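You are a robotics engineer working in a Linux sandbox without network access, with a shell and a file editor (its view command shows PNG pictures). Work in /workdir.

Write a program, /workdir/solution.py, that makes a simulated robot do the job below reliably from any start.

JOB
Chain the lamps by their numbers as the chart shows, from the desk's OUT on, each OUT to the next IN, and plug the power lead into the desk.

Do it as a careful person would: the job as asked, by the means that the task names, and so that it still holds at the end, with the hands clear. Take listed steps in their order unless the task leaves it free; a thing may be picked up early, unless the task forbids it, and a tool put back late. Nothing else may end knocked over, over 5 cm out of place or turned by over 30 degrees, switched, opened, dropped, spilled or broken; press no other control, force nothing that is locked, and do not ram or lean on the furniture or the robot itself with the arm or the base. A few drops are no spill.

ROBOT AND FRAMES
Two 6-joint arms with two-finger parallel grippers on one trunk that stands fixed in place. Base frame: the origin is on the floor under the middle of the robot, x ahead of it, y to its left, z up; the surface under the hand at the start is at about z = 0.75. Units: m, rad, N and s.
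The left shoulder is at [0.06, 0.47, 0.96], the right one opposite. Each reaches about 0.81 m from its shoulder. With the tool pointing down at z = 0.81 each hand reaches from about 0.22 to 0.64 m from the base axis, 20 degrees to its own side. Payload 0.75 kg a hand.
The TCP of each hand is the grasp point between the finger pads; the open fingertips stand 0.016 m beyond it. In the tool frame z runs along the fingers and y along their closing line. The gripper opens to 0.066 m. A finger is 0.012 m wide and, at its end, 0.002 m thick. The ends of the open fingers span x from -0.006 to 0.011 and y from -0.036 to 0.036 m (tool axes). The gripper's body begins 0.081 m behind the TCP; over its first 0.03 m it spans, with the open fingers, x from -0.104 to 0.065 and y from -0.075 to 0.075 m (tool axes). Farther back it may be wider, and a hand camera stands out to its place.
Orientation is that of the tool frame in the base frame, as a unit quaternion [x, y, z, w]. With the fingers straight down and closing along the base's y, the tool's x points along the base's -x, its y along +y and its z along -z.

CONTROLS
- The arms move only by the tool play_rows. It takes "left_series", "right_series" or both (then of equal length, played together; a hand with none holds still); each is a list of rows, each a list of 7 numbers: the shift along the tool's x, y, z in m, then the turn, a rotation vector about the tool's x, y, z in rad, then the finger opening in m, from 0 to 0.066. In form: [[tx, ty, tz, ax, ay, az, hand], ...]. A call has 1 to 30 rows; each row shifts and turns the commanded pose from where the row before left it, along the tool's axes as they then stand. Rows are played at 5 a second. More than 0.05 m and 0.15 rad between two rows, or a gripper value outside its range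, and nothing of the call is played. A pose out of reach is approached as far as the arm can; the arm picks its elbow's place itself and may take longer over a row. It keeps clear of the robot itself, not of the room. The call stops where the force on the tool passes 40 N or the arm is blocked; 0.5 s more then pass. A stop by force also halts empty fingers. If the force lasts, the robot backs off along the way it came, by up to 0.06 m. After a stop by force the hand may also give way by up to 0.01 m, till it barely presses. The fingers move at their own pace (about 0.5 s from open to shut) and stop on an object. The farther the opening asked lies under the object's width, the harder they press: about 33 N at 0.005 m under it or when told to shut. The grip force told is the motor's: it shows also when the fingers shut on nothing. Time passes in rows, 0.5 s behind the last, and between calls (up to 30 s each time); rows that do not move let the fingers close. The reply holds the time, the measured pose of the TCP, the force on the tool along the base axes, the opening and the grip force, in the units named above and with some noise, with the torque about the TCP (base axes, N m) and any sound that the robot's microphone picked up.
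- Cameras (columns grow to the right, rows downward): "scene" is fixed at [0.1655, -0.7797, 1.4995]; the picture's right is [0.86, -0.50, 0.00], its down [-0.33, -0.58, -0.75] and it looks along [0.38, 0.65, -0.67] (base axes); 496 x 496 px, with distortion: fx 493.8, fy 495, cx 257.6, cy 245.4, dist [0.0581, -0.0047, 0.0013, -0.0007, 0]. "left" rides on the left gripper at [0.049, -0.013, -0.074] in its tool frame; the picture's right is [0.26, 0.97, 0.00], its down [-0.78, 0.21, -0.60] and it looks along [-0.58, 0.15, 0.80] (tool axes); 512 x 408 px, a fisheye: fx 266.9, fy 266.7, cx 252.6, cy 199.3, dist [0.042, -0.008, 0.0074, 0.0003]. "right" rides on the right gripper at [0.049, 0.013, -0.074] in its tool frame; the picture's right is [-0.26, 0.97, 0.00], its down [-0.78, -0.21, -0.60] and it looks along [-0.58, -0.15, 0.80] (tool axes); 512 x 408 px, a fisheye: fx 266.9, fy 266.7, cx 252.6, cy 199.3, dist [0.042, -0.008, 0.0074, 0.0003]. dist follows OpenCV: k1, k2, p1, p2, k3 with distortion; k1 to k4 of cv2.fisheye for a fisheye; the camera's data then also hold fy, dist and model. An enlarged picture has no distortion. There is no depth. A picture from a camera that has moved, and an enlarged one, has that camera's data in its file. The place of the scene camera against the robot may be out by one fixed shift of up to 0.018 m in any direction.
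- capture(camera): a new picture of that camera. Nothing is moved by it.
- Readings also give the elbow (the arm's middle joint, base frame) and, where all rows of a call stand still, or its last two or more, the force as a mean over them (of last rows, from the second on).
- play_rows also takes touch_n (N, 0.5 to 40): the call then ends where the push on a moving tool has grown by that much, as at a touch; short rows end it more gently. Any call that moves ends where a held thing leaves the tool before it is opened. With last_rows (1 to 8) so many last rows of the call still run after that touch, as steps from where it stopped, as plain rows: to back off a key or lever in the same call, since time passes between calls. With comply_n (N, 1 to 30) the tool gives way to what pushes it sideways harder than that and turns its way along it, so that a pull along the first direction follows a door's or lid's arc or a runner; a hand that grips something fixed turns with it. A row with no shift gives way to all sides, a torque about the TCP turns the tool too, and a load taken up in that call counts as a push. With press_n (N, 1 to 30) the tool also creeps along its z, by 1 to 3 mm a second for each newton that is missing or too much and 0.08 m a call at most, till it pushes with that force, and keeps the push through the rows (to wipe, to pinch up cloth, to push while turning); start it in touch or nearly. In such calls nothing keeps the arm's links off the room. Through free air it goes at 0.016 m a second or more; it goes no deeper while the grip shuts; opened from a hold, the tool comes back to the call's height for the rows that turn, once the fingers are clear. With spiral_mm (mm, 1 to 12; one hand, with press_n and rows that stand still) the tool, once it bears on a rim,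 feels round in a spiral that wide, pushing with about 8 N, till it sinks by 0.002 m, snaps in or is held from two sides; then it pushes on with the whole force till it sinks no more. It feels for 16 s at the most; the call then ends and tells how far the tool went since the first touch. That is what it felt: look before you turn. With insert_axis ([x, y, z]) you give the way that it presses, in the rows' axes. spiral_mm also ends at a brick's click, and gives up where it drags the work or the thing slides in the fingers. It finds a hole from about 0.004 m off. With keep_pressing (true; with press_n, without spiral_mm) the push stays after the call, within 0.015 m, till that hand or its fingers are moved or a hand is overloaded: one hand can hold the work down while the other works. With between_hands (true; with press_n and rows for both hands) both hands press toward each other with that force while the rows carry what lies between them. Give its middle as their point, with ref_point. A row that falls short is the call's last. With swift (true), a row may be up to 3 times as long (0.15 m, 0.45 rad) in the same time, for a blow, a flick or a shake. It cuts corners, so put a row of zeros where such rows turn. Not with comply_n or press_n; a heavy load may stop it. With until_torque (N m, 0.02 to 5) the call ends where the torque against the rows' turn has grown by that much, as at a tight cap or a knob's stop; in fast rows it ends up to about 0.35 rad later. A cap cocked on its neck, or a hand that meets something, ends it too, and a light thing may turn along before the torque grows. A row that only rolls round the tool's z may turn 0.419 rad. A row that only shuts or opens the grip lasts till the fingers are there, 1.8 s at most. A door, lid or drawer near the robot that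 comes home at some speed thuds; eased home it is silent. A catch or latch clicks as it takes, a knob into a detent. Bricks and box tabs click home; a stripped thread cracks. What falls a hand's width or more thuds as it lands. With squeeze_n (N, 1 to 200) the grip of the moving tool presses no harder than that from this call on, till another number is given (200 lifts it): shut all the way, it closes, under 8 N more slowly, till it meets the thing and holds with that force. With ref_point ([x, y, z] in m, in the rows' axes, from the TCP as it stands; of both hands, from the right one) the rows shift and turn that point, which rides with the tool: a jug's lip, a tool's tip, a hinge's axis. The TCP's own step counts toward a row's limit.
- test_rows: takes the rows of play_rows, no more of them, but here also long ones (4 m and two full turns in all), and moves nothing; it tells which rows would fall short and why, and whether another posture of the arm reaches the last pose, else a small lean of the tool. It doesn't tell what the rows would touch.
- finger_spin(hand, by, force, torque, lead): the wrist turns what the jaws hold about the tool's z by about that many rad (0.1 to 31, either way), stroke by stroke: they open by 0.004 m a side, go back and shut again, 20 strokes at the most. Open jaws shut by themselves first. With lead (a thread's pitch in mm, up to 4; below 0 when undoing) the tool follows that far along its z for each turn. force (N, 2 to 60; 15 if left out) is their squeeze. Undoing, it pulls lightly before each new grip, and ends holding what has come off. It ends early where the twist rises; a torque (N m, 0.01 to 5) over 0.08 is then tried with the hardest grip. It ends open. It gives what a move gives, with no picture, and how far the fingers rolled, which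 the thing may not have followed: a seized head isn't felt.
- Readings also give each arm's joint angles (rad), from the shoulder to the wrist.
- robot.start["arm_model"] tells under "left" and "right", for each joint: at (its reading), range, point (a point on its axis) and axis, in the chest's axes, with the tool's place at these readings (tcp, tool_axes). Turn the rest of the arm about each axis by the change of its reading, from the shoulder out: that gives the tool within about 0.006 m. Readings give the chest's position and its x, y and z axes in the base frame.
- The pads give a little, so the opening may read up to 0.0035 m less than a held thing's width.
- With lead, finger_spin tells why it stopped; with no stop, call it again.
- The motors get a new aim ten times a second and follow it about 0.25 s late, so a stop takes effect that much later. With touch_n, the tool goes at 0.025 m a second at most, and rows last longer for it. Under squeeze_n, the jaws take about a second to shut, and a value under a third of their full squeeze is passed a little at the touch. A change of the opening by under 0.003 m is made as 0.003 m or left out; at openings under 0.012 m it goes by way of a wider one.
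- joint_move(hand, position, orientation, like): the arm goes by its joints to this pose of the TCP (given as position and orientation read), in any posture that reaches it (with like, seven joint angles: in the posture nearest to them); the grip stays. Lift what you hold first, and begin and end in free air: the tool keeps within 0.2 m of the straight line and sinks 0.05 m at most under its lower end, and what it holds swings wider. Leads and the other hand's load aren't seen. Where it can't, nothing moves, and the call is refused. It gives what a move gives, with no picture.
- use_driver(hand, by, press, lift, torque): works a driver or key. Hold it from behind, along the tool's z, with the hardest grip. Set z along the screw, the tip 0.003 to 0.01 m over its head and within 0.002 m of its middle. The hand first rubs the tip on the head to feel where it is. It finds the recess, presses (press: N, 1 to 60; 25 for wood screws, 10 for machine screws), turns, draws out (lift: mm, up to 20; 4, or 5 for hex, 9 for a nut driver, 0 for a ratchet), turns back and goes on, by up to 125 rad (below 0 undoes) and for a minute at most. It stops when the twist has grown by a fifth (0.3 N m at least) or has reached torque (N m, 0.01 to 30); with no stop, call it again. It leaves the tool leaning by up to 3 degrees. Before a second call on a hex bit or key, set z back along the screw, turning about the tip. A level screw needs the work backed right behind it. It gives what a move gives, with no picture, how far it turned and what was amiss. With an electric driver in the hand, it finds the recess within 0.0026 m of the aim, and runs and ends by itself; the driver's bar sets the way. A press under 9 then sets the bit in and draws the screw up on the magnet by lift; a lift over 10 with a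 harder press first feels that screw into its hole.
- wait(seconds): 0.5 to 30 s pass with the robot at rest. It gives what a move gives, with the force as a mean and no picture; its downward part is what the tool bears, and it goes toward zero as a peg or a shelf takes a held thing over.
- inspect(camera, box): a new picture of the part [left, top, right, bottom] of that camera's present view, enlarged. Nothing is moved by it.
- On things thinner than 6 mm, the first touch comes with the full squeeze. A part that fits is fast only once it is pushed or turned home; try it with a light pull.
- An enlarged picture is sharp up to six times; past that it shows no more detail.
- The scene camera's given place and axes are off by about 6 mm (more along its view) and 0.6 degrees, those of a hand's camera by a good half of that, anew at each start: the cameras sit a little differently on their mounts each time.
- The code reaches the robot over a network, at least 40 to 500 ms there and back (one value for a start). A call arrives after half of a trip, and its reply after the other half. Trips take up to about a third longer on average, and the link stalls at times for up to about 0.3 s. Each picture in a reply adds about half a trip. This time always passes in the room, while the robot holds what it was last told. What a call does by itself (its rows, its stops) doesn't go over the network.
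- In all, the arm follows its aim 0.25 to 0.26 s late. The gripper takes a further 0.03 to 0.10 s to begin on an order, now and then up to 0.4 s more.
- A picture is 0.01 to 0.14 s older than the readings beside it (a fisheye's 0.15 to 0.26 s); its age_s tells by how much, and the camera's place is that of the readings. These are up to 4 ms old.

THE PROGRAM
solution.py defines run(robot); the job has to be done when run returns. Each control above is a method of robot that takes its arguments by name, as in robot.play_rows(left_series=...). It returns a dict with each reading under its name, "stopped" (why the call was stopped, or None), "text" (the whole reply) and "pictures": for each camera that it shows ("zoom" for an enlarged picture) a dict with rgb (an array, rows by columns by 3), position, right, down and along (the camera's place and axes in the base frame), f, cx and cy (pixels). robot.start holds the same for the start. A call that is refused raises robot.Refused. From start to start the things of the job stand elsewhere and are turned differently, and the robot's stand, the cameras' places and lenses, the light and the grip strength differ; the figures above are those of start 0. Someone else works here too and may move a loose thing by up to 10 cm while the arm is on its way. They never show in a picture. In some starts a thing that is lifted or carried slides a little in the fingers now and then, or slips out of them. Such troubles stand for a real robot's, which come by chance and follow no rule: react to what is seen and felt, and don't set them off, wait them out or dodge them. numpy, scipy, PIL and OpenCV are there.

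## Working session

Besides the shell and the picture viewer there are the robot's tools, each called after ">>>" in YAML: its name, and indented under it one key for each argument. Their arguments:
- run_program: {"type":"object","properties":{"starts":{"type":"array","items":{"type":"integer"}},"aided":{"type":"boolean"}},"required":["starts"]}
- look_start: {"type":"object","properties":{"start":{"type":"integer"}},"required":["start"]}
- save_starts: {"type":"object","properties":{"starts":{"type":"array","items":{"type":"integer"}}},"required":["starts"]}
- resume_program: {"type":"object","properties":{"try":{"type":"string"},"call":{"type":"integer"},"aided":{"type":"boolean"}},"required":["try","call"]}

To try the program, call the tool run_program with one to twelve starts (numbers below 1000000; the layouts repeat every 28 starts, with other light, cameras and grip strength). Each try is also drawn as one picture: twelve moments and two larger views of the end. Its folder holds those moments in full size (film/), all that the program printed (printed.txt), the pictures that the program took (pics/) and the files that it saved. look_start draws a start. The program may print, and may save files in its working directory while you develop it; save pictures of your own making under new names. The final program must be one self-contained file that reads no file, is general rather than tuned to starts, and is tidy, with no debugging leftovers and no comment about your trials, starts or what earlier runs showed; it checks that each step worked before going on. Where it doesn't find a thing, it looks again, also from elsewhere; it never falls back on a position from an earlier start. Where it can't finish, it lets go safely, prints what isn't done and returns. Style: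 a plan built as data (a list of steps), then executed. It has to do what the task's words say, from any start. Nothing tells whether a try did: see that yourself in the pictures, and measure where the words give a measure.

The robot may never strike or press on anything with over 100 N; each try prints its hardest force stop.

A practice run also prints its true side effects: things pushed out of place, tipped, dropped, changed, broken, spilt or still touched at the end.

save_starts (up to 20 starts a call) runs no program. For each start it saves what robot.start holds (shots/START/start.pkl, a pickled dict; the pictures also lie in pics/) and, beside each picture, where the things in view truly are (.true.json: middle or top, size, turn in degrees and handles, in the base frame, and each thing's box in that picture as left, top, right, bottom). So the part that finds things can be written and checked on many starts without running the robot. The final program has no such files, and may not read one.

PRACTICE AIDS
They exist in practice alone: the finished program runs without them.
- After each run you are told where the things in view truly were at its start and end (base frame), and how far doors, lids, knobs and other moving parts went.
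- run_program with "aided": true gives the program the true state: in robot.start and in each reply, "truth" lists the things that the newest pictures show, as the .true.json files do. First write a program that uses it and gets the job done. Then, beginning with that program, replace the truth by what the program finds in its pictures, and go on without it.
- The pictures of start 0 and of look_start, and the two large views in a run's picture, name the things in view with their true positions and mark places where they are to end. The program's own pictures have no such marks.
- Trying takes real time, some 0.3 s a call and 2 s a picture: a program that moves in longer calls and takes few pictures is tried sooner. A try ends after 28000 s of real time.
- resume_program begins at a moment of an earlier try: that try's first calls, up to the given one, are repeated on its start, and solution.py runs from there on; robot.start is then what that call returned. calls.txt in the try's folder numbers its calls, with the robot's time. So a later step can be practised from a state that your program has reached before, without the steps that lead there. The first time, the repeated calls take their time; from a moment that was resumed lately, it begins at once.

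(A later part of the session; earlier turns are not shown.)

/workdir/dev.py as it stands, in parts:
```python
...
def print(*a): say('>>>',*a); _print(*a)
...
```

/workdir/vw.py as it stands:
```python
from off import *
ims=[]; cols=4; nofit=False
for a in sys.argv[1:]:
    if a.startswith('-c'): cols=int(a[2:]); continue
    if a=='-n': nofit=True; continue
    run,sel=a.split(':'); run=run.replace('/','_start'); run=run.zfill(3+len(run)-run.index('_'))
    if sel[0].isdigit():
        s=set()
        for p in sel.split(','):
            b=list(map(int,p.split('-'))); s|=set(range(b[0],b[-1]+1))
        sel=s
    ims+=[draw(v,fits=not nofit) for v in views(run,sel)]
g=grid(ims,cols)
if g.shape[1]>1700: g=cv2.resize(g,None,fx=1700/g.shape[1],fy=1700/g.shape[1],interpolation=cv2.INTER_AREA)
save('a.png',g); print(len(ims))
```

View /workdir/v/a.png

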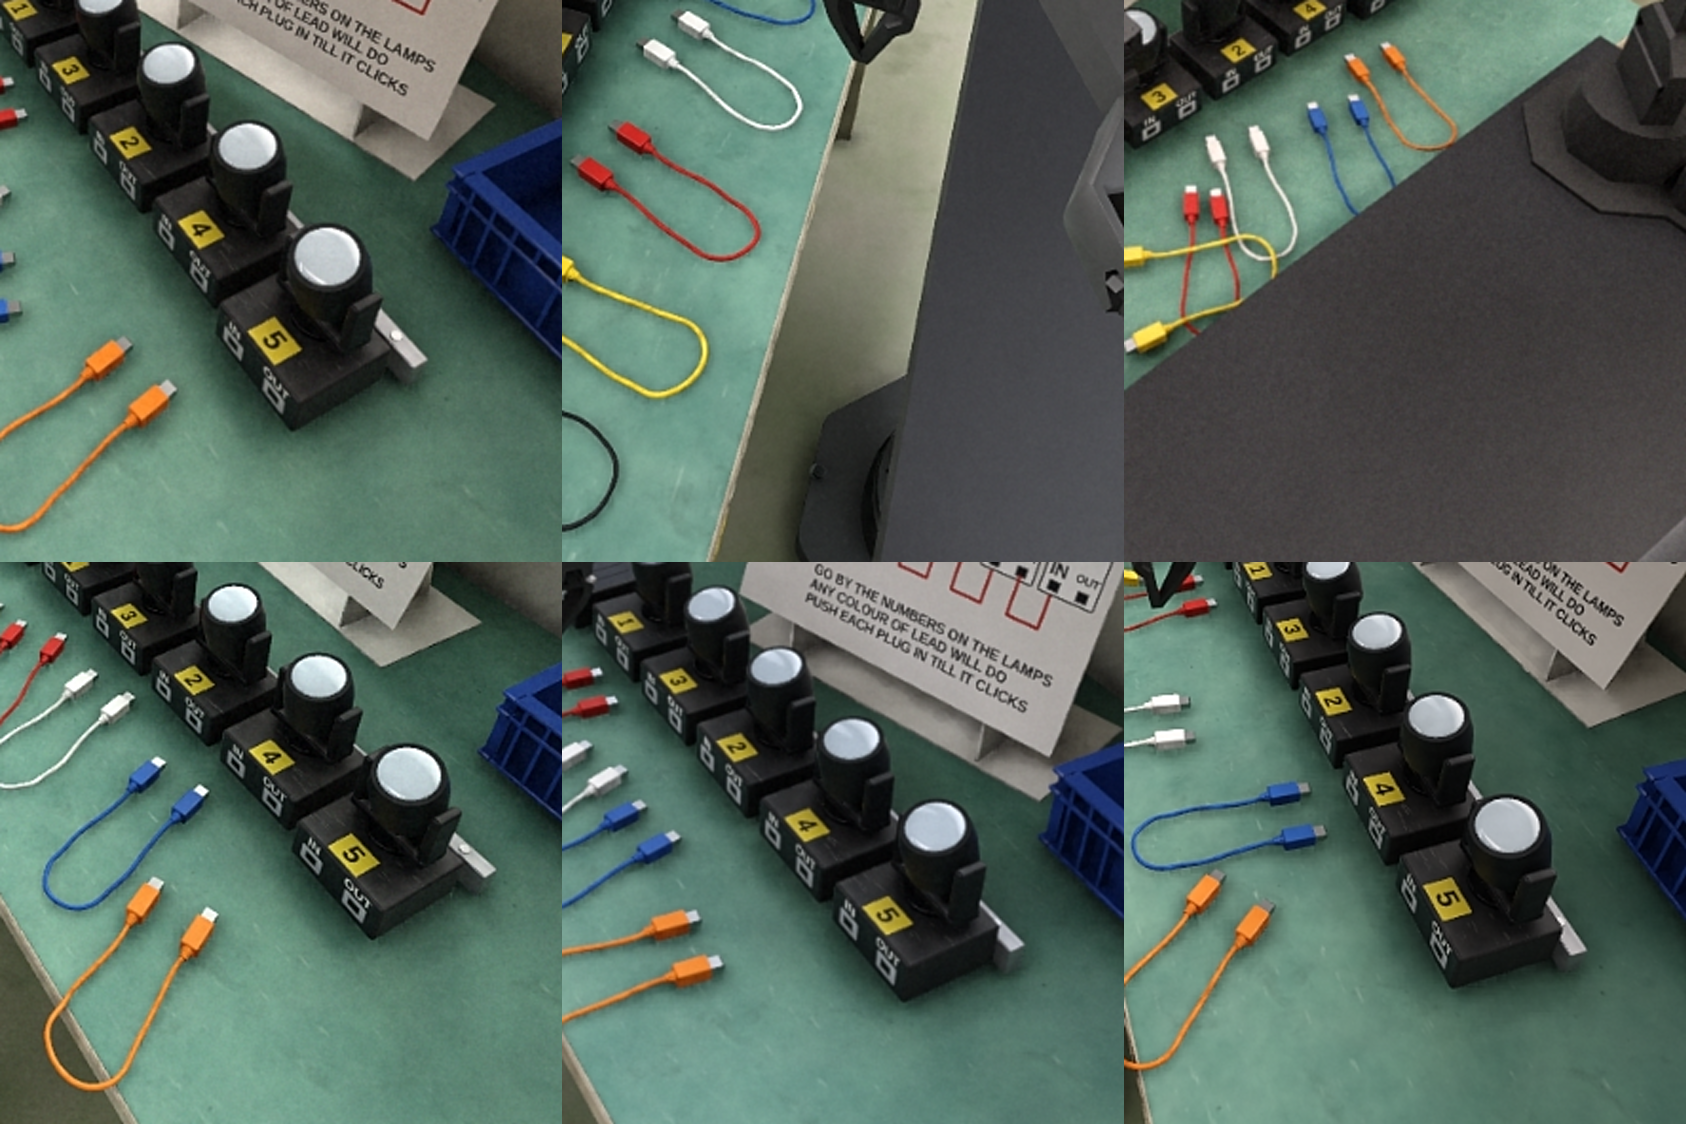

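```bash
cd /workdir && awk '$1>=262 && $1<=345' runs/018_start1/trace.txt | grep -v " over "; echo; awk '$1>=76 && $1<=146' runs/018_start5/trace.txt | grep -v " over "
```

```text
 269   330 pick right tilt 18 skew 0 along -24 SNUG whi(433,-147,14,0.96) gap 15.9 seat   -0.4   -0.5   -3.3 |  -0.6  -0.5  -0.9
 272   334   see True kin [-31.    2.5  -0.6] vis [-31.3   2.8  -0.9] seat   -0.1    0.0    0.1 |  -0.0  -0.0   0.1 q 0.89
 276   338   see True kin [-6.3  0.9 -0.4] vis [-6.4  0.8 -0.4] seat   -0.5    0.0    0.4 |  -0.0  -0.1  -0.2 q 0.86
 279   342   press 5 [ 1.5 -0.2  0.7] F [-7.2  0.7  2.2] lag [10.1 -9.3  0.9]
 280   342   see True kin [ 1.5 -0.2  0.7] vis [2.  0.  1.6] seat   -0.3    0.1    0.6 |  -0.4  -3.5  -0.0 q 0.90
 281   344   press 8 [ 3.8 -0.   2.1] F [-15.7  -4.    1.2] lag [ 14.7 -14.4   3.5]
 282   345   press 10 [ 4.3 -0.3  2. ] F [-23.7  -7.    5.2] lag [ 18.7 -17.5   5.2]
 283   347   press 12 [ 4.5 -0.4  1.8] F [-22.1  -3.6   4.9] lag [ 22.  -20.9   6.6]
 284   348   press 14 [ 4.6 -0.3  1.8] F [-26.7  -7.1   6.3] lag [ 25.1 -24.3   7.9]
 285   348   press 16 [ 4.8 -0.5  1.8] F [-23.   -2.2   7.2] lag [ 27.9 -27.4   9.4]
 286   350   press 19 [ 4.9 -0.6  2.2] F [-28.   -3.2   4.5] lag [ 32.4 -32.6  11.3]
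 287   351   press 22 [ 5.5 -0.6  2.3] F [-28.8  -3.    5.1] lag [ 36.3 -37.9  13.8]
 288   352   press 25 [ 6.6 -0.6  2.6] F [-32.1  -3.9   3.5] lag [ 40.  -43.2  16. ]
 289   353   press 28 [12.4 -0.5  4.4] F [-23.9   1.9   0.1] lag [ 40.1 -48.8  17.2]
 290   355    !! stopped in row 2 (right hand): the held thing left the tool; the commanded pose is now the measured one None []
 290   355   press 31 [28.1 -9.2 11.7] F [ 0.7 -0.1  2.2] lag [ 32.3 -40.1  15. ]
 291   356 >>> lamp 2's OUT: the fingers don't hold the white plug by its sides
 302   369 STAGING whi(525,-233,173,0.49) for [ 551.3 -234.9]
 302   369 >>> lamp 2's OUT: the white plug is out of reach
 322   393    slid search, q was 0.36  -12.6   -0.0  -15.8 |   0.0  24.0  -0.0
 322   393 pick right tilt 22 skew 0 along -24 SNUG whi(533,-234,-1,0.48) gap 15.9 the white plug isn't seen in the fingers
 322   393 >>> lamp 2's OUT: the white plug isn't seen in the fingers
 342   415 pick right tilt 22 skew 0 along -17  whi(513,-230,4,0.81) gap 15.9 seat    2.3   -0.3    0.1 |  -0.4  -0.1  -0.6
 345   419   see True kin [-29.4  -1.1   1. ] vis [-29.3  -0.2   0.6] seat   -0.1    0.0    0.1 |   0.0  -0.1   0.1 q 0.90

  76   104   see True kin [ 3.4 -2.9  0.8] vis [ 3.5 -2.2  1.2] seat   -0.1    0.3    0.0 |  -0.1   0.2   0.7 q 0.97
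  77   106   press -3 [-3.1 -6.3  0. ] F [ 5.4 -8.8 -4.5] lag [2.  0.1 8.9]
  79   108    slid search, q was 0.61   -1.6   -0.0    3.3 |   0.0  -6.0   0.0
  79   108   see True kin [-21.1   2.4   2. ] vis [-20.7   3.    2.3] seat    0.1    0.1    0.1 |   0.2  -1.4   0.1 q 0.64
  83   113   see True kin [-6.  -0.5 -0.3] vis [-5.2 -0.7 -0.2] seat   -0.1   -0.2   -0.0 |  -0.0   0.8  -0.3 q 0.77
  86   117   press 5 [ 2.1 -1.3  0.4] F [-7.1  2.9  2.2] lag [14.4 11.4 -0.8]
  87   117   see True kin [ 2.1 -1.3  0.4] vis [ 2.8 -1.2  0.8] seat    0.0    0.2   -0.0 |  -0.0  -0.3   0.4 q 0.97
  88   119   press 8 [ 6.3 -2.2  1.6] F [-12.1   6.1  -0.6] lag [21.  17.2  0.6]
  89   120   press 10 [12.5 -1.5  2.4] F [-13.7   7.   -0.1] lag [23.6 19.9  1.8]
  90   121   press 12 [14.9 -1.8  2. ] F [-17.8   5.4   0.6] lag [32.6 25.5  4.2]
  91   122   press 14 [15.1 -2.   1.6] F [-22.    5.6   3.1] lag [39.8 30.2  5.4]
  92   124   press 16 [15.1 -2.1  1.5] F [-25.9   8.1   2.3] lag [45.  34.4  6.3]
  93   125   press 19 [15.2 -1.8  1.4] F [-26.    5.2   2.1] lag [52.5 41.2  8. ]
  94   126   press 22 [15.7 -1.9  1.2] F [-27.6   7.3   2.4] lag [55.6 41.2 11.1]
  95   127   press 25 [16.2 -1.8  1.5] F [-28.3   4.5   0.6] lag [58.  39.5 13.9]
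  96   128   press 28 [16.6 -2.5  1.5] F [-29.8   5.2   1.7] lag [59.5 36.2 18. ]
  97   130    !! stopped in row 2 (left hand): the force on the tool passed its limit at 40 N (the readings are from after the stop); the commanded pose is now the measured one None []
  97   130   press 31 [13.7 -7.2  1.3] F [ 1.2 -3.8  0.8] lag [63.2 34.2 22.3]
  99   131   see False kin [13.5 -6.7  1.1] vis [12.3 -5.8  1. ] seat   -1.3    0.5   -0.2 |  -0.1   0.6   1.7 q 0.97
 100   133   press -3 [-2.8 -0.5 -1.4] F [ 6.7 -8.1 -4.3] lag [-3.7 -6.8  8.7]
 102   135    slid search, q was 0.65   -1.6   -0.0    3.3 |   0.0  -6.0  -0.0
 102   135   see True kin [-26.3   3.9   0.7] vis [-24.7  -0.5   1. ] seat   -0.2   -0.0    0.3 |   0.5  -0.7   0.1 q 0.65
 106   140   see True kin [-6.9 -0.5  1.1] vis [-6.3 -0.9  1.4] seat    0.2   -0.4   -0.2 |  -0.4   0.8  -1.1 q 0.72
 109   144   press 5 [5.2 1.6 1.9] F [-8.8  5.3  1. ] lag [ 8.4  4.3 -1.2]
 110   144   see False kin [5.2 1.6 1.9] vis [5.5 2.  2.1] seat   -0.1    0.3    0.0 |   0.2  -0.2   0.8 q 0.95
 111   146   press -3 [-5.6 -2.9  0.3] F [ 7.1 -7.  -4.2] lag [-3.5 -6.9  8. ]
 113   148    slid search, q was 0.68    0.0   -0.0    1.5 |   0.0   0.0  -0.0
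 120   162 put down  236.4   45.0  757.8 |  -0.0  -0.0 -101.9
 122   166 >>> the desk's OUT: the yellow plug isn't seen in the fingers
 136   185 pick left tilt 18 skew 0 along -17 SNUG yel(265,82,92,0.82) gap 16.0 seat    3.4    1.0   -1.9 |   1.4  -0.7   1.1
 139   192   see True kin [-26.9   4.4   1.3] vis [-27.5   4.3   1.3] seat   -0.5   -0.3   -0.7 |  -0.4   1.4  -0.4 q 0.91
 143   196   see True kin [-5.8 -0.9 -0.4] vis [-5.3 -0.7  0. ] seat   -0.1    0.1    0.1 |   0.1  -0.1   0.3 q 0.92
 146   200   press 5 [ 1.3 -0.3  0.5] F [-12.3   7.9   2.3] lag [12.4  6.6 -0.9]
```

```bash
cd /workdir && awk '$1>=455 && $1<=530' runs/018_start6/trace.txt | grep -v " over "; echo; awk '$1>=155 && $1<=248' runs/018_start6/trace.txt | grep -v " over "; echo; awk '$1>=447 && $1<=470' runs/018_start5/trace.txt | grep -v " over "
```

```text
 464   500 pick right tilt 18 skew 0 along -17  ora(413,-338,-40,0.96) gap 15.9 seat    2.0   -0.1    0.6 |  -0.1  -3.0   1.6
 467   505   see True kin [-33.5   1.5   0.4] vis [-36.8   0.4   0.6] seat    0.2   -0.2   -0.1 |   0.1   0.1  -0.4 q 1.00
 471   508   see True kin [-5.9  1.6  0.2] vis [-6.3  1.3 -0. ] seat   -0.4   -0.0    0.3 |  -0.2  -0.1  -0.3 q 0.92
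 473   509   see True kin [-4.7 -0.3 -0.6] vis [-3.9  0.  -0.9] seat    0.1    0.0   -0.1 |   0.2   0.0   0.2 q 0.97
 476   512   press 5 [1.2 0.6 0.5] F [-12.2  -2.4   1.5] lag [11.2 -6.4  1. ]
 477   512   see True kin [1.2 0.6 0.5] vis [1.1 0.2 0.8] seat   -0.3    0.1    0.2 |  -0.1  -0.2   0.1 q 0.93
 478   513   press 8 [4.2 0.4 0.5] F [-11.6  -1.4  -0.9] lag [12.5 -8.2  3.7]
 479   514   press 10 [5.9 1.2 0.6] F [-15.7  -1.8   1.1] lag [ 15.9 -10.2   4.7]
 480   515   press 12 [6.9 1.1 0.5] F [-19.6  -2.5   3.5] lag [ 18.9 -11.    6.3]
 481   516   press 14 [7.2 1.2 0.6] F [-17.7  -0.1   3.2] lag [ 21.7 -12.7   7.4]
 482   517   press 16 [7.6 1.2 0.5] F [-19.6   0.4   0.5] lag [ 23.6 -14.2   8.9]
 483   518   press 19 [8.  1.3 0.5] F [-23.6  -0.4   2. ] lag [ 26.9 -16.5  10.9]
 484   518    !! None snap []
 484   518   press 22 [12.   0.4  2. ] F [-22.4   0.7  -1.9] lag [ 26.5 -17.8  11.9]
 490   523 HOME lamp 5's IN   -1.6    0.2    1.6 |   2.9   2.4  -0.6 unit  507.2 -365.5  750.0 |   0.0   0.0   0.3
 492   524 HOME lamp 5's IN   -1.6    0.3    1.7 |   2.8   2.6  -0.4 unit  506.0 -365.3  750.0 |   0.0   0.0   0.0
 494   526 HOME lamp 4's OUT   -2.0    0.3    2.3 |   2.6   2.9  -0.4 unit  507.2 -235.0  750.0 |   0.0   0.0  -0.1
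 496   527 HOME lamp 4's IN   -0.9    0.1    0.8 |   1.4   2.0  -0.6 unit  507.0 -237.9  750.0 |   0.0   0.0  -0.2
 498   529 HOME lamp 3's OUT   -1.2    0.2    0.9 |   1.0   2.7   0.3 unit  507.3   21.5  750.0 |   0.0   0.0  -0.3
 501   535 HOME lamp 3's IN    0.6    0.1    3.4 |  -0.5  -4.6   0.0 unit  507.6   13.0  750.0 |   0.0   0.0   0.1
 504   540 HOME lamp 2's OUT   -0.3    0.1    4.2 |  -0.4  -2.6  -0.6 unit  509.5 -108.5  750.0 |   0.0   0.0  -0.6
 506   542 HOME lamp 2's IN   -2.0    1.0    1.6 |   3.3   2.5  -3.4 unit  506.9 -108.8  750.0 |   0.0   0.0  -0.3
 521   555   see False kin [11.3  3.4 -1.6] vis [11.6  4.3 -1.2] seat    0.3    0.6   -0.3 |   0.1  -0.9   1.5 q 0.94
 522   557   press 8 [12.5  4.4 -3.2] F [-8.9 -2.7  6.9] lag [21.2 19.3  7.6]
 523   558   press 10 [12.7  4.4 -3.4] F [-14.9   0.9   8.7] lag [26.9 23.9  7.2]
 524   559   press 12 [12.6  4.5 -3.3] F [-23.5   8.5   6.6] lag [31.9 28.4  8.3]
 525   560   press 14 [12.6  4.4 -3.3] F [-24.8   6.3   5.4] lag [36.5 33.2  9.7]
 526   561   press 16 [12.6  4.4 -3.4] F [-20.1   0.6   6.4] lag [41.2 37.9 11.2]
 527   562   press 19 [12.7  4.5 -3.6] F [-21.   -2.1   8.5] lag [48.  45.2 13.3]
 528   563   press 22 [12.7  4.5 -3.6] F [-26.2  -0.3   7.3] lag [52.8 48.3 15.7]
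 529   564   press 25 [12.8  4.5 -3.6] F [-28.6   2.3   5. ] lag [54.3 45.4 19.1]
 530   565   press 28 [12.8  4.4 -3.6] F [-35.1  10.7   3.9] lag [54.8 40.2 22.9]

 157   153 HOME lamp 1's OUT   -1.1    0.3    1.2 |  -1.0   2.4  -0.5 unit  508.9  147.4  750.0 |   0.0   0.0  -0.0
 163   163 STAGING red(470,146,29,0.71) for [505.3 -82.1]
 163   163    spot  378.5  -76.9  757.6 |   0.0   0.0 -83.8 ease 1.03
 172   174 pick left tilt 18 skew -22 along -17 SNUG red(467,140,6,0.85) gap 15.9 seat    0.6    0.1   -0.9 |   0.6  -1.4  -0.5
 178   184 put down  378.5  -76.9  757.6 |   0.0   0.0 -83.8
 181   190 STAGING red(391,-39,-82,0.83) for [505.3 -82.1]
 181   190    spot  401.6  -89.0  757.6 |   0.0   0.0 -81.5 ease 1.01
 189   202 pick left tilt 18 skew 0 along -17  red(386,-42,-82,0.75) gap 20.0 the fingers don't hold the red plug by its sides
 189   202 >>> lamp 2's IN: the fingers don't hold the red plug by its sides
 195   211 STAGING red(390,-38,-82,0.83) for [505.3 -82.1]
 195   211    spot  400.4  -88.0  757.6 |   0.0   0.0 -81.2 ease 1.01
 203   223 pick left tilt 18 skew 0 along -17  red(385,-37,-82,0.72) gap 20.0 the fingers don't hold the red plug by its sides
 203   223 >>> lamp 2's IN: the fingers don't hold the red plug by its sides
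 209   232 STAGING red(393,-36,-81,0.83) for [505.3 -82.1]
 209   232    spot  403.3  -96.8  757.6 |   0.0   0.0 -81.4 ease 1.08
 217   244 pick left tilt 18 skew 0 along -24 SNUG red(386,-36,-81,0.68) gap 0.0 the fingers don't hold the red plug by its sides
 217   244 >>> lamp 2's IN: the fingers don't hold the red plug by its sides
 232   264 pick right tilt 18 skew 22 along -17  red(398,-32,-60,0.84) gap 15.9 seat    7.9   -1.4   -5.0 |  -0.8  -5.0  -1.3
 235   268   see True kin [-32.4   2.7   1.3] vis [-33.7   2.5   1.9] seat    0.1   -0.1    0.0 |  -0.3  -0.1  -0.2 q 0.97
 239   272   see True kin [-7.5  1.3 -0.6] vis [-7.4  2.  -0.8] seat   -0.2    0.1    0.2 |   0.3   0.3   0.1 q 0.99
 241   273   see True kin [-5.9  1.8 -0.4] vis [-6.   1.9 -0.2] seat   -0.2    0.1    0.2 |   0.4   0.0  -0.0 q 0.95
 243   274   see True kin [-4.4  1.6  0.1] vis [-4.1  1.2  0.1] seat   -0.2    0.1    0.1 |  -0.1  -0.1   0.0 q 0.95
 245   275   see True kin [-4.1  1.3  0.2] vis [-3.9  1.2  0.2] seat   -0.1    0.0    0.1 |  -0.1   0.0  -0.0 q 0.93
 248   278   press 5 [3.  0.3 0.7] F [-9.3 -1.9  3.4] lag [ 19.9 -19.6  -1.3]

 448   579 pick right tilt 18 skew 0 along -17  ora(393,-385,-14,0.99) gap 16.0 seat    1.4   -0.4   -2.3 |  -0.7  -1.0  -0.2
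 451   583   see True kin [-32.6   2.5   0.6] vis [-32.4   2.6   0.8] seat   -0.1   -0.0    0.0 |  -0.0  -0.0  -0.1 q 1.00
 455   587   see True kin [-6.1  0.3 -0.3] vis [-6.7  0.5  0.2] seat   -0.3    0.1    0.2 |  -0.1  -0.1   0.1 q 0.96
 458   591   press 5 [-1.7  1.5 -0.7] F [-14.8   0.    4.8] lag [11.3 -5.   2.1]
 459   591   see True kin [-1.7  1.5 -0.7] vis [-1.8  1.8 -0.3] seat   -0.1    0.1    0.1 |  -0.0   0.2   0.2 q 0.94
 460   593   press 8 [-1.8  1.8 -0.4] F [-13.4  -0.3   3.7] lag [12.4 -4.   3.3]
 461   594   press 10 [-1.3  1.5 -0.4] F [-13.4  -0.2   5.4] lag [14.  -4.1  4.6]
 462   595   press 12 [-1.3  1.6 -0.5] F [-19.1  -1.    4.6] lag [16.3 -5.   6. ]
 463   596   press 14 [-1.3  1.4 -0.5] F [-17.9  -0.4   4.7] lag [18.3 -4.9  7.4]
 464   597   press 16 [-1.2  1.4 -0.5] F [-20.4  -0.5   4.1] lag [20.1 -5.5  8.7]
 465   598   press 19 [-1.1  1.4 -0.6] F [-21.   -1.6   3.4] lag [23.  -5.9 10.8]
 466   599   press 22 [-0.7  0.9 -0.7] F [-25.8  -0.8   5.1] lag [25.4 -6.  12.9]
 467   600   press 25 [-0.7  0.9 -0.8] F [-27.4  -0.6   4.5] lag [28.7 -6.8 15. ]
 468   601   press 28 [-0.5  0.6 -0.8] F [-33.5  -1.3   4. ] lag [31.5 -6.9 17.2]
 469   602   press 31 [-0.4  0.7 -0.9] F [-33.4  -0.8   3.1] lag [34.3 -7.9 19.3]
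 470   603   press 34 [ 0.   0.7 -0.8] F [-35.9  -0.4   2.6] lag [36.8 -8.4 21.3]
```

```bash
cd /workdir && cat > tb.py <<'E'
import sys,re
for run in sys.argv[1:]:
    pick=None; last=None; first=None
    for l in open(f'runs/{run}/trace.txt'):
        w=l.split()
        if w[2]=='pick': pick=l.strip(); 
        if w[2]=='press' and w[3]=='5': first='wait'; snap=False
        if w[2]=='see' and first=='wait': first=l.split('vis')[1].split('q')[0]
        if 'snap' in l and '!!' in l: snap=True
        if w[2]=='press' and float(w[3])>=8:
            last=w[3]
            if snap or float(w[3])>=28:
                m=re.search(r'pick (\w)\w+ tilt (\d+) skew (\S+) along (\S+) (SNUG)? ?(\w+).*seat (.*)',pick)
                if m:
                    tilt=float(m[2]); s=list(map(float,m[7].replace('|','').replace('COVERED','').split()))
                    import math
                    h=(-1.0 if m[5] else -4.8)+5.15*math.sin(math.radians(tilt))-s[2]
                    print(run[-2:],w[0],m[1],m[6],'tilt',m[2],'along',m[4],m[5] or '    ','end height %5.1f'%h,'pitch %5.1f'%s[4],'SNAP' if snap else '----',last,first)
E
python3 tb.py 018_start0 018_start1 018_start4 018_start5 018_start6 018_start8 | sort -k10,10 -t' ' | awk '{print}' | sort -t'h' -k3 | head -100; awk '$1>=506 && $1<=522' runs/018_start6/trace.txt;  awk '$1>=530 && $1<=545' runs/018_start6/trace.txt
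```

```text
t8 283 r whi tilt 18 along -24 SNUG end height   1.2 pitch  -1.9 SNAP 25  [ 1.2 -0.2 -0.2] seat   -0.6    0.1    0.3 |  -0.0   1.3  -0.1 
t5 319 r whi tilt 18 along -17 SNUG end height   1.5 pitch  -0.7 SNAP 14  [2.3 0.9 0.1] seat   -0.0    0.2    0.0 |  -0.2   0.0   0.1 
t1 289 r whi tilt 18 along -24 SNUG end height   3.9 pitch  -0.5 ---- 28  [2.  0.  1.6] seat   -0.3    0.1    0.6 |  -0.4  -3.5  -0.0 
t1 290 r whi tilt 18 along -24 SNUG end height   3.9 pitch  -0.5 ---- 31  [2.  0.  1.6] seat   -0.3    0.1    0.6 |  -0.4  -3.5  -0.0 
t4 264 r whi tilt 35 along -17 SNUG end height   4.0 pitch  -1.4 SNAP 14  [2.7 0.3 0.5] seat    0.0    0.1    0.1 |  -0.1  -0.1   0.1 
t5 361 r whi tilt 18 along -17 SNUG end height   8.4 pitch   5.8 SNAP 19  [2.5 1.1 0.8] seat    0.1   -0.1    0.2 |  -0.7  -1.0  -0.2 
t6 301 r whi tilt 18 along -17      end height  -0.6 pitch  -0.9 SNAP 16  [0.9 0.6 1.1] seat   -0.2    0.1    0.1 |  -0.1   0.2   0.2 
t1 399 r whi tilt 35 along -17      end height  -1.5 pitch  -7.6 SNAP 19  [2.4 0.  0.4] seat    0.0    0.0   -0.1 |   0.2   0.2  -0.0 
t8 314 r whi tilt 35 along -17      end height  -1.8 pitch  -1.1 SNAP 12  [1.7 0.4 0.5] seat    0.1    0.0    0.6 |   0.0  -1.5  -0.1 
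t4 232 r whi tilt 18 along -17      end height  -2.9 pitch  -1.3 SNAP 16  [ 1.4 -0.   0.3] seat   -0.2    0.1    0.1 |  -0.1   0.2   0.1 
t1 359 r whi tilt 22 along -17      end height  -3.0 pitch  -0.1 SNAP 19  [ 1.3 -0.   0.6] seat   -0.1   -0.0    0.0 |  -0.1   0.0  -0.1 
t0 228 r whi tilt 18 along -17      end height  -3.3 pitch  -0.5 SNAP 16  [1.6 0.4 0.6] seat   -0.1    0.1    0.0 |  -0.0   0.2   0.1 
t0 259 r whi tilt 22 along -17      end height  -4.5 pitch  -1.4 SNAP 12  [2.1 0.5 0.3] seat   -0.1    0.1    0.1 |  -0.0   0.2   0.2 
t6 335 l whi tilt 18 along -17      end height  -5.2 pitch   2.4 SNAP 12  [ 1.5 -0.5  1. ] seat   -0.1   -0.2    0.1 |   0.0   0.1  -0.3 
t6 447 r ora tilt 18 along -17      end height   0.2 pitch   1.0 SNAP 19  [0.8 0.1 0.8] seat   -0.0    0.1    0.1 |   0.0  -0.4   0.4 
t5 220 r red tilt 22 along -17 SNUG end height   1.1 pitch  -4.6 SNAP 16  [2.3 0.  0.1] seat   -0.4    0.2    0.2 |  -0.2   0.6   0.3 
t6 256 r red tilt 18 along -17      end height   1.8 pitch  -5.0 SNAP 22  [1.8 0.4 1.2] seat   -0.5    0.1    0.5 |  -0.5  -0.7   0.2 
t1 434 r blu tilt 22 along -17 SNUG end height   1.9 pitch  -0.2 SNAP 16  [1.4 0.  0.2] seat   -0.1    0.1   -0.1 |   0.3   1.1   0.2 
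t6 117 l yel tilt 18 along -17 SNUG end height   2.1 pitch   0.5 SNAP 16  [1.5 0.  0.4] seat    0.0   -0.2    0.6 |   0.2  -1.6  -0.4 
t6 151 l red tilt 18 along -17 SNUG end height   2.4 pitch  -1.1 SNAP 19  [ 1.6 -0.3  0.9] seat   -1.2   -0.3    1.1 |  -0.4   0.9   0.1 
t5 151 l yel tilt 18 along -17 SNUG end height   2.5 pitch  -0.7 SNAP 14  [ 2.8 -0.   0.9] seat    0.1   -0.2    0.0 |  -0.2  -0.1  -0.4 
t5 275 r red tilt 18 along -17 SNUG end height   3.0 pitch  -0.8 SNAP 19  [1.8 0.2 0. ] seat   -0.1    0.1    0.0 |   0.1   0.5   0.3 
t1 596 l bla tilt 18 along -17      end height  -0.3 pitch  -0.9 SNAP 16  [ 2.3  0.5 -0.7] seat    0.6    0.3   -0.4 |   0.5  -0.9  -0.1 
t0 150 l red tilt 30 along -17      end height  -0.3 pitch  -2.0 SNAP 14  [ 2.8 -0.8  1.9] seat    0.1    0.1    0.5 |  -0.1  -1.4   0.2 
t5 186 l yel tilt 18 along -17      end height  -0.5 pitch  -1.1 SNAP 16  [ 1.6 -0.2  0.5] seat   -0.1   -0.1    0.2 |   0.1  -0.3  -0.0 
t5 828 l bla tilt 18 along -17      end height  -0.6 pitch  -1.9 SNAP 19  [ 0.9  0.  -0.1] seat   -0.0    0.2   -0.1 |  -0.0   0.4   0.4 
t5 468 r ora tilt 18 along -17      end height  -0.9 pitch  -1.0 ---- 28  [-1.8  1.8 -0.3] seat   -0.1    0.1    0.1 |  -0.0   0.2   0.2 
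t5 469 r ora tilt 18 along -17      end height  -0.9 pitch  -1.0 ---- 31  [-1.8  1.8 -0.3] seat   -0.1    0.1    0.1 |  -0.0   0.2   0.2 
t5 470 r ora tilt 18 along -17      end height  -0.9 pitch  -1.0 ---- 34  [-1.8  1.8 -0.3] seat   -0.1    0.1    0.1 |  -0.0   0.2   0.2 
t5 488 r ora tilt 18 along -17      end height  -0.9 pitch  -1.0 SNAP 19  [1.7 0.  0.3] seat   -0.2   -0.0   -0.2 |  -0.2   0.9  -0.1 
t4 298 r blu tilt 35 along -17      end height  -1.0 pitch  -2.0 SNAP 14  [0.1 1.1 1.1] seat   -0.4    0.1    0.7 |  -0.4  -1.3   0.1 
t1 231 r red tilt 22 along -17      end height  -1.1 pitch  -1.0 SNAP 19  [1.6 0.2 0.6] seat   -0.3    0.1    0.5 |  -0.2  -0.9   0.1 
t8 388 r blu tilt 18 along -17      end height  -1.2 pitch  -2.3 SNAP 25  [ 1.  -0.1  0.3] seat   -0.1    0.2    0.2 |   0.5  -0.9   0.4 
t1 176 l red tilt 35 along -17      end height  -1.3 pitch  -0.9 SNAP 14  [ 0.6 -0.7  1.5] seat   -0.0   -0.1    0.7 |   0.1  -1.5  -0.1 
t1 469 r blu tilt 18 along -17      end height  -1.4 pitch  -1.4 SNAP 22  [1.6 0.1 0.3] seat   -0.4    0.0   -0.2 |   0.0   1.1   0.1 
t1 542 r ora tilt 18 along -17      end height  -1.6 pitch  -0.7 SNAP 22  [1.7 0.1 0.5] seat    0.1    0.1   -0.1 |   0.3   0.1   0.4 
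t6 569 l bla tilt 18 along -17      end height  -1.6 pitch  -1.2 SNAP 19  [ 1.7  0.3 -0.9] seat    0.4    0.1   -0.1 |  -0.0  -0.7   0.1 
t5 781 r ora tilt 18 along -17      end height  -1.7 pitch  -1.1 SNAP 10  [1.1 0.  0.5] seat    0.0    0.0    0.2 |  -0.2  -0.7   0.0 
t5 782 r ora tilt 18 along -17      end height  -1.7 pitch  -1.1 SNAP 12  [1.1 0.  0.5] seat    0.0    0.0    0.2 |  -0.2  -0.7   0.0 
t5 783 r ora tilt 18 along -17      end height  -1.7 pitch  -1.1 SNAP 14  [1.1 0.  0.5] seat    0.0    0.0    0.2 |  -0.2  -0.7   0.0 
t5 784 r ora tilt 18 along -17      end height  -1.7 pitch  -1.1 SNAP 16  [1.1 0.  0.5] seat    0.0    0.0    0.2 |  -0.2  -0.7   0.0 
t5 785 r ora tilt 18 along -17      end height  -1.7 pitch  -1.1 SNAP 19  [1.1 0.  0.5] seat    0.0    0.0    0.2 |  -0.2  -0.7   0.0 
t5 745 r ora tilt 18 along -17      end height  -1.7 pitch  -1.1 SNAP 22  [1.1 0.  0.5] seat    0.0    0.0    0.2 |  -0.2  -0.7   0.0 
t5 786 r ora tilt 18 along -17      end height  -1.7 pitch  -1.1 SNAP 22  [1.1 0.  0.5] seat    0.0    0.0    0.2 |  -0.2  -0.7   0.0 
t5 787 r ora tilt 18 along -17      end height  -1.7 pitch  -1.1 SNAP 25  [1.1 0.  0.5] seat    0.0    0.0    0.2 |  -0.2  -0.7   0.0 
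t5 788 r ora tilt 18 along -17      end height  -1.7 pitch  -1.1 SNAP 28  [1.1 0.  0.5] seat    0.0    0.0    0.2 |  -0.2  -0.7   0.0 
t5 780 r ora tilt 18 along -17      end height  -1.7 pitch  -1.1 SNAP 8  [1.1 0.  0.5] seat    0.0    0.0    0.2 |  -0.2  -0.7   0.0 
t8 153 l red tilt 35 along -17      end height  -1.8 pitch   0.0 SNAP 14  [ 1.4 -1.1  0.4] seat    0.4   -0.1    0.4 |  -0.3  -1.4  -0.4 
t6 378 r blu tilt 35 along -17      end height  -1.8 pitch  -1.5 SNAP 19  [1.5 0.9 1.4] seat    0.0    0.2    0.1 |   0.1  -0.2   0.3 
t5 431 r blu tilt 18 along -17      end height  -1.8 pitch  -1.7 SNAP 16  [2.1 0.3 0.1] seat    0.0    0.1   -0.1 |   0.6  -0.1   0.4 
t1 127 l yel tilt 30 along -17      end height  -1.9 pitch  -0.7 SNAP 16  [2.8 0.2 0.2] seat   -0.1   -0.1    0.0 |   0.1   0.3  -0.0 
t8 119 l yel tilt 30 along -17      end height  -1.9 pitch  -1.0 SNAP 19  [ 1.3 -0.2  0.5] seat    0.0    0.0    0.4 |  -0.2  -0.1   0.1 
t5 557 r ora tilt 18 along -17      end height  -2.0 pitch  -0.7 ---- 28  [ 2.4  0.1 -0.1] seat    0.1    0.1   -0.1 |   0.1   0.1   0.2 
t5 529 r ora tilt 18 along -17      end height  -2.0 pitch  -0.7 ---- 28  [-0.   0.1  0.9] seat   -0.1    0.1    0.1 |   0.0   0.0   0.2 
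t5 558 r ora tilt 18 along -17      end height  -2.0 pitch  -0.7 ---- 31  [ 2.4  0.1 -0.1] seat    0.1    0.1   -0.1 |   0.1   0.1   0.2 
t5 530 r ora tilt 18 along -17      end height  -2.0 pitch  -0.7 ---- 31  [-0.   0.1  0.9] seat   -0.1    0.1    0.1 |   0.0   0.0   0.2 
t5 559 r ora tilt 18 along -17      end height  -2.0 pitch  -0.7 ---- 34  [ 2.4  0.1 -0.1] seat    0.1    0.1   -0.1 |   0.1   0.1   0.2 
t5 531 r ora tilt 18 along -17      end height  -2.0 pitch  -0.7 ---- 34  [-0.   0.1  0.9] seat   -0.1    0.1    0.1 |   0.0   0.0   0.2 
t5 96 l yel tilt 18 along -17      end height  -2.0 pitch  -1.4 ---- 28  [ 2.8 -1.2  0.8] seat    0.0    0.2   -0.0 |  -0.0  -0.3   0.4 
t5 97 l yel tilt 18 along -17      end height  -2.0 pitch  -1.4 ---- 31  [ 2.8 -1.2  0.8] seat    0.0    0.2   -0.0 |  -0.0  -0.3   0.4 
t1 505 r ora tilt 18 along -17      end height  -2.1 pitch   0.3 SNAP 19  [ 2.4 -0.   0.3] seat   -0.0    0.1    0.1 |   0.1  -0.4   0.2 
t1 82 l yel tilt 18 along -17      end height  -2.1 pitch  -0.9 SNAP 19  [ 1.5 -0.3  0.6] seat   -0.1   -0.1    0.0 |   0.0   0.3  -0.1 
t4 113 l yel tilt 18 along -17      end height  -2.1 pitch  -1.4 SNAP 12  [4.1 0.  0.4] seat    0.0   -0.1    0.0 |  -0.1   0.1  -0.3 
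t6 82 l yel tilt 18 along -17      end height  -2.2 pitch   0.1 SNAP 19  [ 1.5 -0.4  0.7] seat   -0.0   -0.1   -0.1 |  -0.2   0.4  -0.3 
t0 329 r blu tilt 18 along -17      end height  -2.2 pitch  -1.5 SNAP 22  [1.7 0.  0.6] seat   -0.5    0.2    0.0 |   0.1   0.3   0.3 
t4 82 l yel tilt 18 along -17      end height  -2.3 pitch  -0.9 SNAP 14  [ 2.  -0.3  0.6] seat   -0.2   -0.1    0.1 |   0.1  -0.0  -0.0 
t0 114 l yel tilt 18 along -17      end height  -2.3 pitch  -1.7 SNAP 14  [ 1.7 -0.4  0.3] seat   -0.2   -0.1    0.2 |  -0.1   0.7  -0.1 
t4 145 l red tilt 30 along -17      end height  -2.4 pitch  -0.8 SNAP 14  [ 0.7 -0.5  0.9] seat   -1.3   -0.3    0.9 |   0.2  -0.5   0.2 
t5 396 r blu tilt 18 along -17      end height  -2.4 pitch  -0.9 SNAP 16  [1.7 0.  0.2] seat   -0.1    0.1   -0.1 |   0.1   0.8   0.1 
t0 187 r red tilt 18 along -17      end height  -2.8 pitch  -0.9 SNAP 19  [1.2 0.5 0.8] seat   -0.4    0.2    0.4 |  -0.1  -0.1   0.3 
t8 352 r blu tilt 18 along -17      end height  -2.8 pitch  -1.3 SNAP 14  [ 2.2  0.1 -0.5] seat   -0.2    0.0   -0.4 |   0.2   1.7  -0.1 
t0 294 r blu tilt 18 along -17      end height  -3.0 pitch  -1.5 SNAP 16  [1.6 0.  0.5] seat   -0.1    0.0    0.1 |  -0.1   0.5  -0.1 
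t6 411 r blu tilt 18 along -17      end height  -3.0 pitch  -2.9 SNAP 16  [1.1 0.3 0.7] seat   -0.1    0.1    0.1 |   0.7  -0.4   0.4 
t4 564 r ora tilt 18 along -17      end height  -3.4 pitch  -2.0 ---- 28  [ 0.6 -0.5  0.9] seat   -0.2    0.1    0.1 |  -0.0   0.2   0.2 
t4 485 r ora tilt 18 along -17      end height  -3.4 pitch  -2.0 ---- 28  [ 2.3 -0.1 -0.6] seat   -0.1    0.1    0.0 |   0.1   0.5   0.3 
t4 541 r ora tilt 18 along -17      end height  -3.4 pitch  -2.0 ---- 28  [ 2.6 -0.  -0.4] seat   -0.2    0.1    0.1 |   0.0   0.3   0.3 
t4 511 r ora tilt 18 along -17      end height  -3.4 pitch  -2.0 ---- 28  [ 2.7 -0.1 -0.5] seat   -0.1    0.3   -0.2 |   0.3   0.9   0.7 
t4 430 r ora tilt 18 along -17      end height  -3.4 pitch  -2.0 ---- 28  [ 2.9  0.1 -0.8] seat   -0.2    0.1   -0.1 |  -0.1   0.7   0.2 
t4 588 r ora tilt 18 along -17      end height  -3.4 pitch  -2.0 ---- 28  [ 3.2  0.1 -0.8] seat    0.0    0.0    0.1 |   0.2  -0.3   0.0 
t4 406 r ora tilt 18 along -17      end height  -3.4 pitch  -2.0 ---- 28  [0.2 0.6 0.6] seat   -0.3    0.1    0.3 |  -0.2  -0.3   0.1 
t4 456 r ora tilt 18 along -17      end height  -3.4 pitch  -2.0 ---- 28  [1.1 0.5 0.3] seat   -0.2    0.1    0.1 |   0.0   0.1   0.2 
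t4 565 r ora tilt 18 along -17      end height  -3.4 pitch  -2.0 ---- 31  [ 0.6 -0.5  0.9] seat   -0.2    0.1    0.1 |  -0.0   0.2   0.2 
t4 486 r ora tilt 18 along -17      end height  -3.4 pitch  -2.0 ---- 31  [ 2.3 -0.1 -0.6] seat   -0.1    0.1    0.0 |   0.1   0.5   0.3 
t4 589 r ora tilt 18 along -17      end height  -3.4 pitch  -2.0 ---- 31  [ 3.2  0.1 -0.8] seat    0.0    0.0    0.1 |   0.2  -0.3   0.0 
t0 80 l yel tilt 18 along -17      end height  -3.5 pitch  -1.5 SNAP 14  [3.7 0.1 0.6] seat   -0.2   -0.1   -0.0 |  -0.0   0.4  -0.2 
t8 487 r ora tilt 18 along -17      end height  -3.6 pitch  -2.8 ---- 28  [ 1.6 -0.6 -0.9] seat    0.7   -0.1   -0.6 |  -0.1  -0.3   0.2 
t8 463 r ora tilt 18 along -17      end height  -3.6 pitch  -2.8 ---- 28  [ 2.8  0.  -0.7] seat    0.8   -0.0   -0.8 |  -0.0   0.0   0.4 
t8 488 r ora tilt 18 along -17      end height  -3.6 pitch  -2.8 ---- 31  [ 1.6 -0.6 -0.9] seat    0.7   -0.1   -0.6 |  -0.1  -0.3   0.2 
t8 489 r ora tilt 18 along -17      end height  -3.6 pitch  -2.8 ---- 34  [ 1.6 -0.6 -0.9] seat    0.7   -0.1   -0.6 |  -0.1  -0.3   0.2 
t4 182 r red tilt 30 along -17      end height  -3.8 pitch  -0.5 SNAP 14  [2.1 0.2 0.4] seat    0.2   -0.1    0.3 |  -0.4  -1.2  -0.0 
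t6 523 r ora tilt 18 along -17      end height  -3.8 pitch  -3.0 SNAP 10  [1.1 0.2 0.8] seat   -0.3    0.1    0.2 |  -0.1  -0.2   0.1 
t6 524 r ora tilt 18 along -17      end height  -3.8 pitch  -3.0 SNAP 12  [1.1 0.2 0.8] seat   -0.3    0.1    0.2 |  -0.1  -0.2   0.1 
t6 525 r ora tilt 18 along -17      end height  -3.8 pitch  -3.0 SNAP 14  [1.1 0.2 0.8] seat   -0.3    0.1    0.2 |  -0.1  -0.2   0.1 
t6 526 r ora tilt 18 along -17      end height  -3.8 pitch  -3.0 SNAP 16  [1.1 0.2 0.8] seat   -0.3    0.1    0.2 |  -0.1  -0.2   0.1 
t6 527 r ora tilt 18 along -17      end height  -3.8 pitch  -3.0 SNAP 19  [1.1 0.2 0.8] seat   -0.3    0.1    0.2 |  -0.1  -0.2   0.1 
t6 484 r ora tilt 18 along -17      end height  -3.8 pitch  -3.0 SNAP 22  [1.1 0.2 0.8] seat   -0.3    0.1    0.2 |  -0.1  -0.2   0.1 
t6 528 r ora tilt 18 along -17      end height  -3.8 pitch  -3.0 SNAP 22  [1.1 0.2 0.8] seat   -0.3    0.1    0.2 |  -0.1  -0.2   0.1 
t6 529 r ora tilt 18 along -17      end height  -3.8 pitch  -3.0 SNAP 25  [1.1 0.2 0.8] seat   -0.3    0.1    0.2 |  -0.1  -0.2   0.1 
t6 530 r ora tilt 18 along -17      end height  -3.8 pitch  -3.0 SNAP 28  [1.1 0.2 0.8] seat   -0.3    0.1    0.2 |  -0.1  -0.2   0.1 
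t6 522 r ora tilt 18 along -17      end height  -3.8 pitch  -3.0 SNAP 8  [1.1 0.2 0.8] seat   -0.3    0.1    0.2 |  -0.1  -0.2   0.1 
 506   542 HOME lamp 2's IN   -2.0    1.0    1.6 |   3.3   2.5  -3.4 unit  506.9 -108.8  750.0 |   0.0   0.0  -0.3
 521   555   see False kin [11.3  3.4 -1.6] vis [11.6  4.3 -1.2] seat    0.3    0.6   -0.3 |   0.1  -0.9   1.5 q 0.94
 522   557   press 8 [12.5  4.4 -3.2] F [-8.9 -2.7  6.9] lag [21.2 19.3  7.6]
 530   565   press 28 [12.8  4.4 -3.6] F [-35.1  10.7   3.9] lag [54.8 40.2 22.9]
 532   567   see False kin [12.5  4.3 -2.9] vis [12.6  4.1 -1.7] seat   -0.1   -0.2    0.7 |  -0.2  -1.6  -0.6 q 0.98
 535   571 NOT HOME lamp 1's OUT   -2.3   -0.5    1.7 |  -0.7   2.0   3.6 unit  512.0  145.7  750.0 |   0.0   0.0  -0.6
 537   572 HOME lamp 1's OUT   -0.9   -0.3    0.9 |  -1.4   1.0  -0.1 unit  507.0  146.7  750.0 |   0.0   0.0  -0.2
 539   573 HOME lamp 1's IN   -1.5   -0.1    1.9 |  -1.1   1.3   0.4 unit  506.1  148.7  750.0 |   0.0   0.0  -0.6
 541   574 HOME the desk's OUT   -2.1   -0.7    1.9 |  -1.0   1.8   3.9 unit  507.7  290.1  750.0 |   0.0   0.0  -0.7
 543   576    over bla(465,346,6,0.85)
```

```bash
cd /workdir && python3 vw.py 18/6:179-233 -c4
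```

```text
13
```

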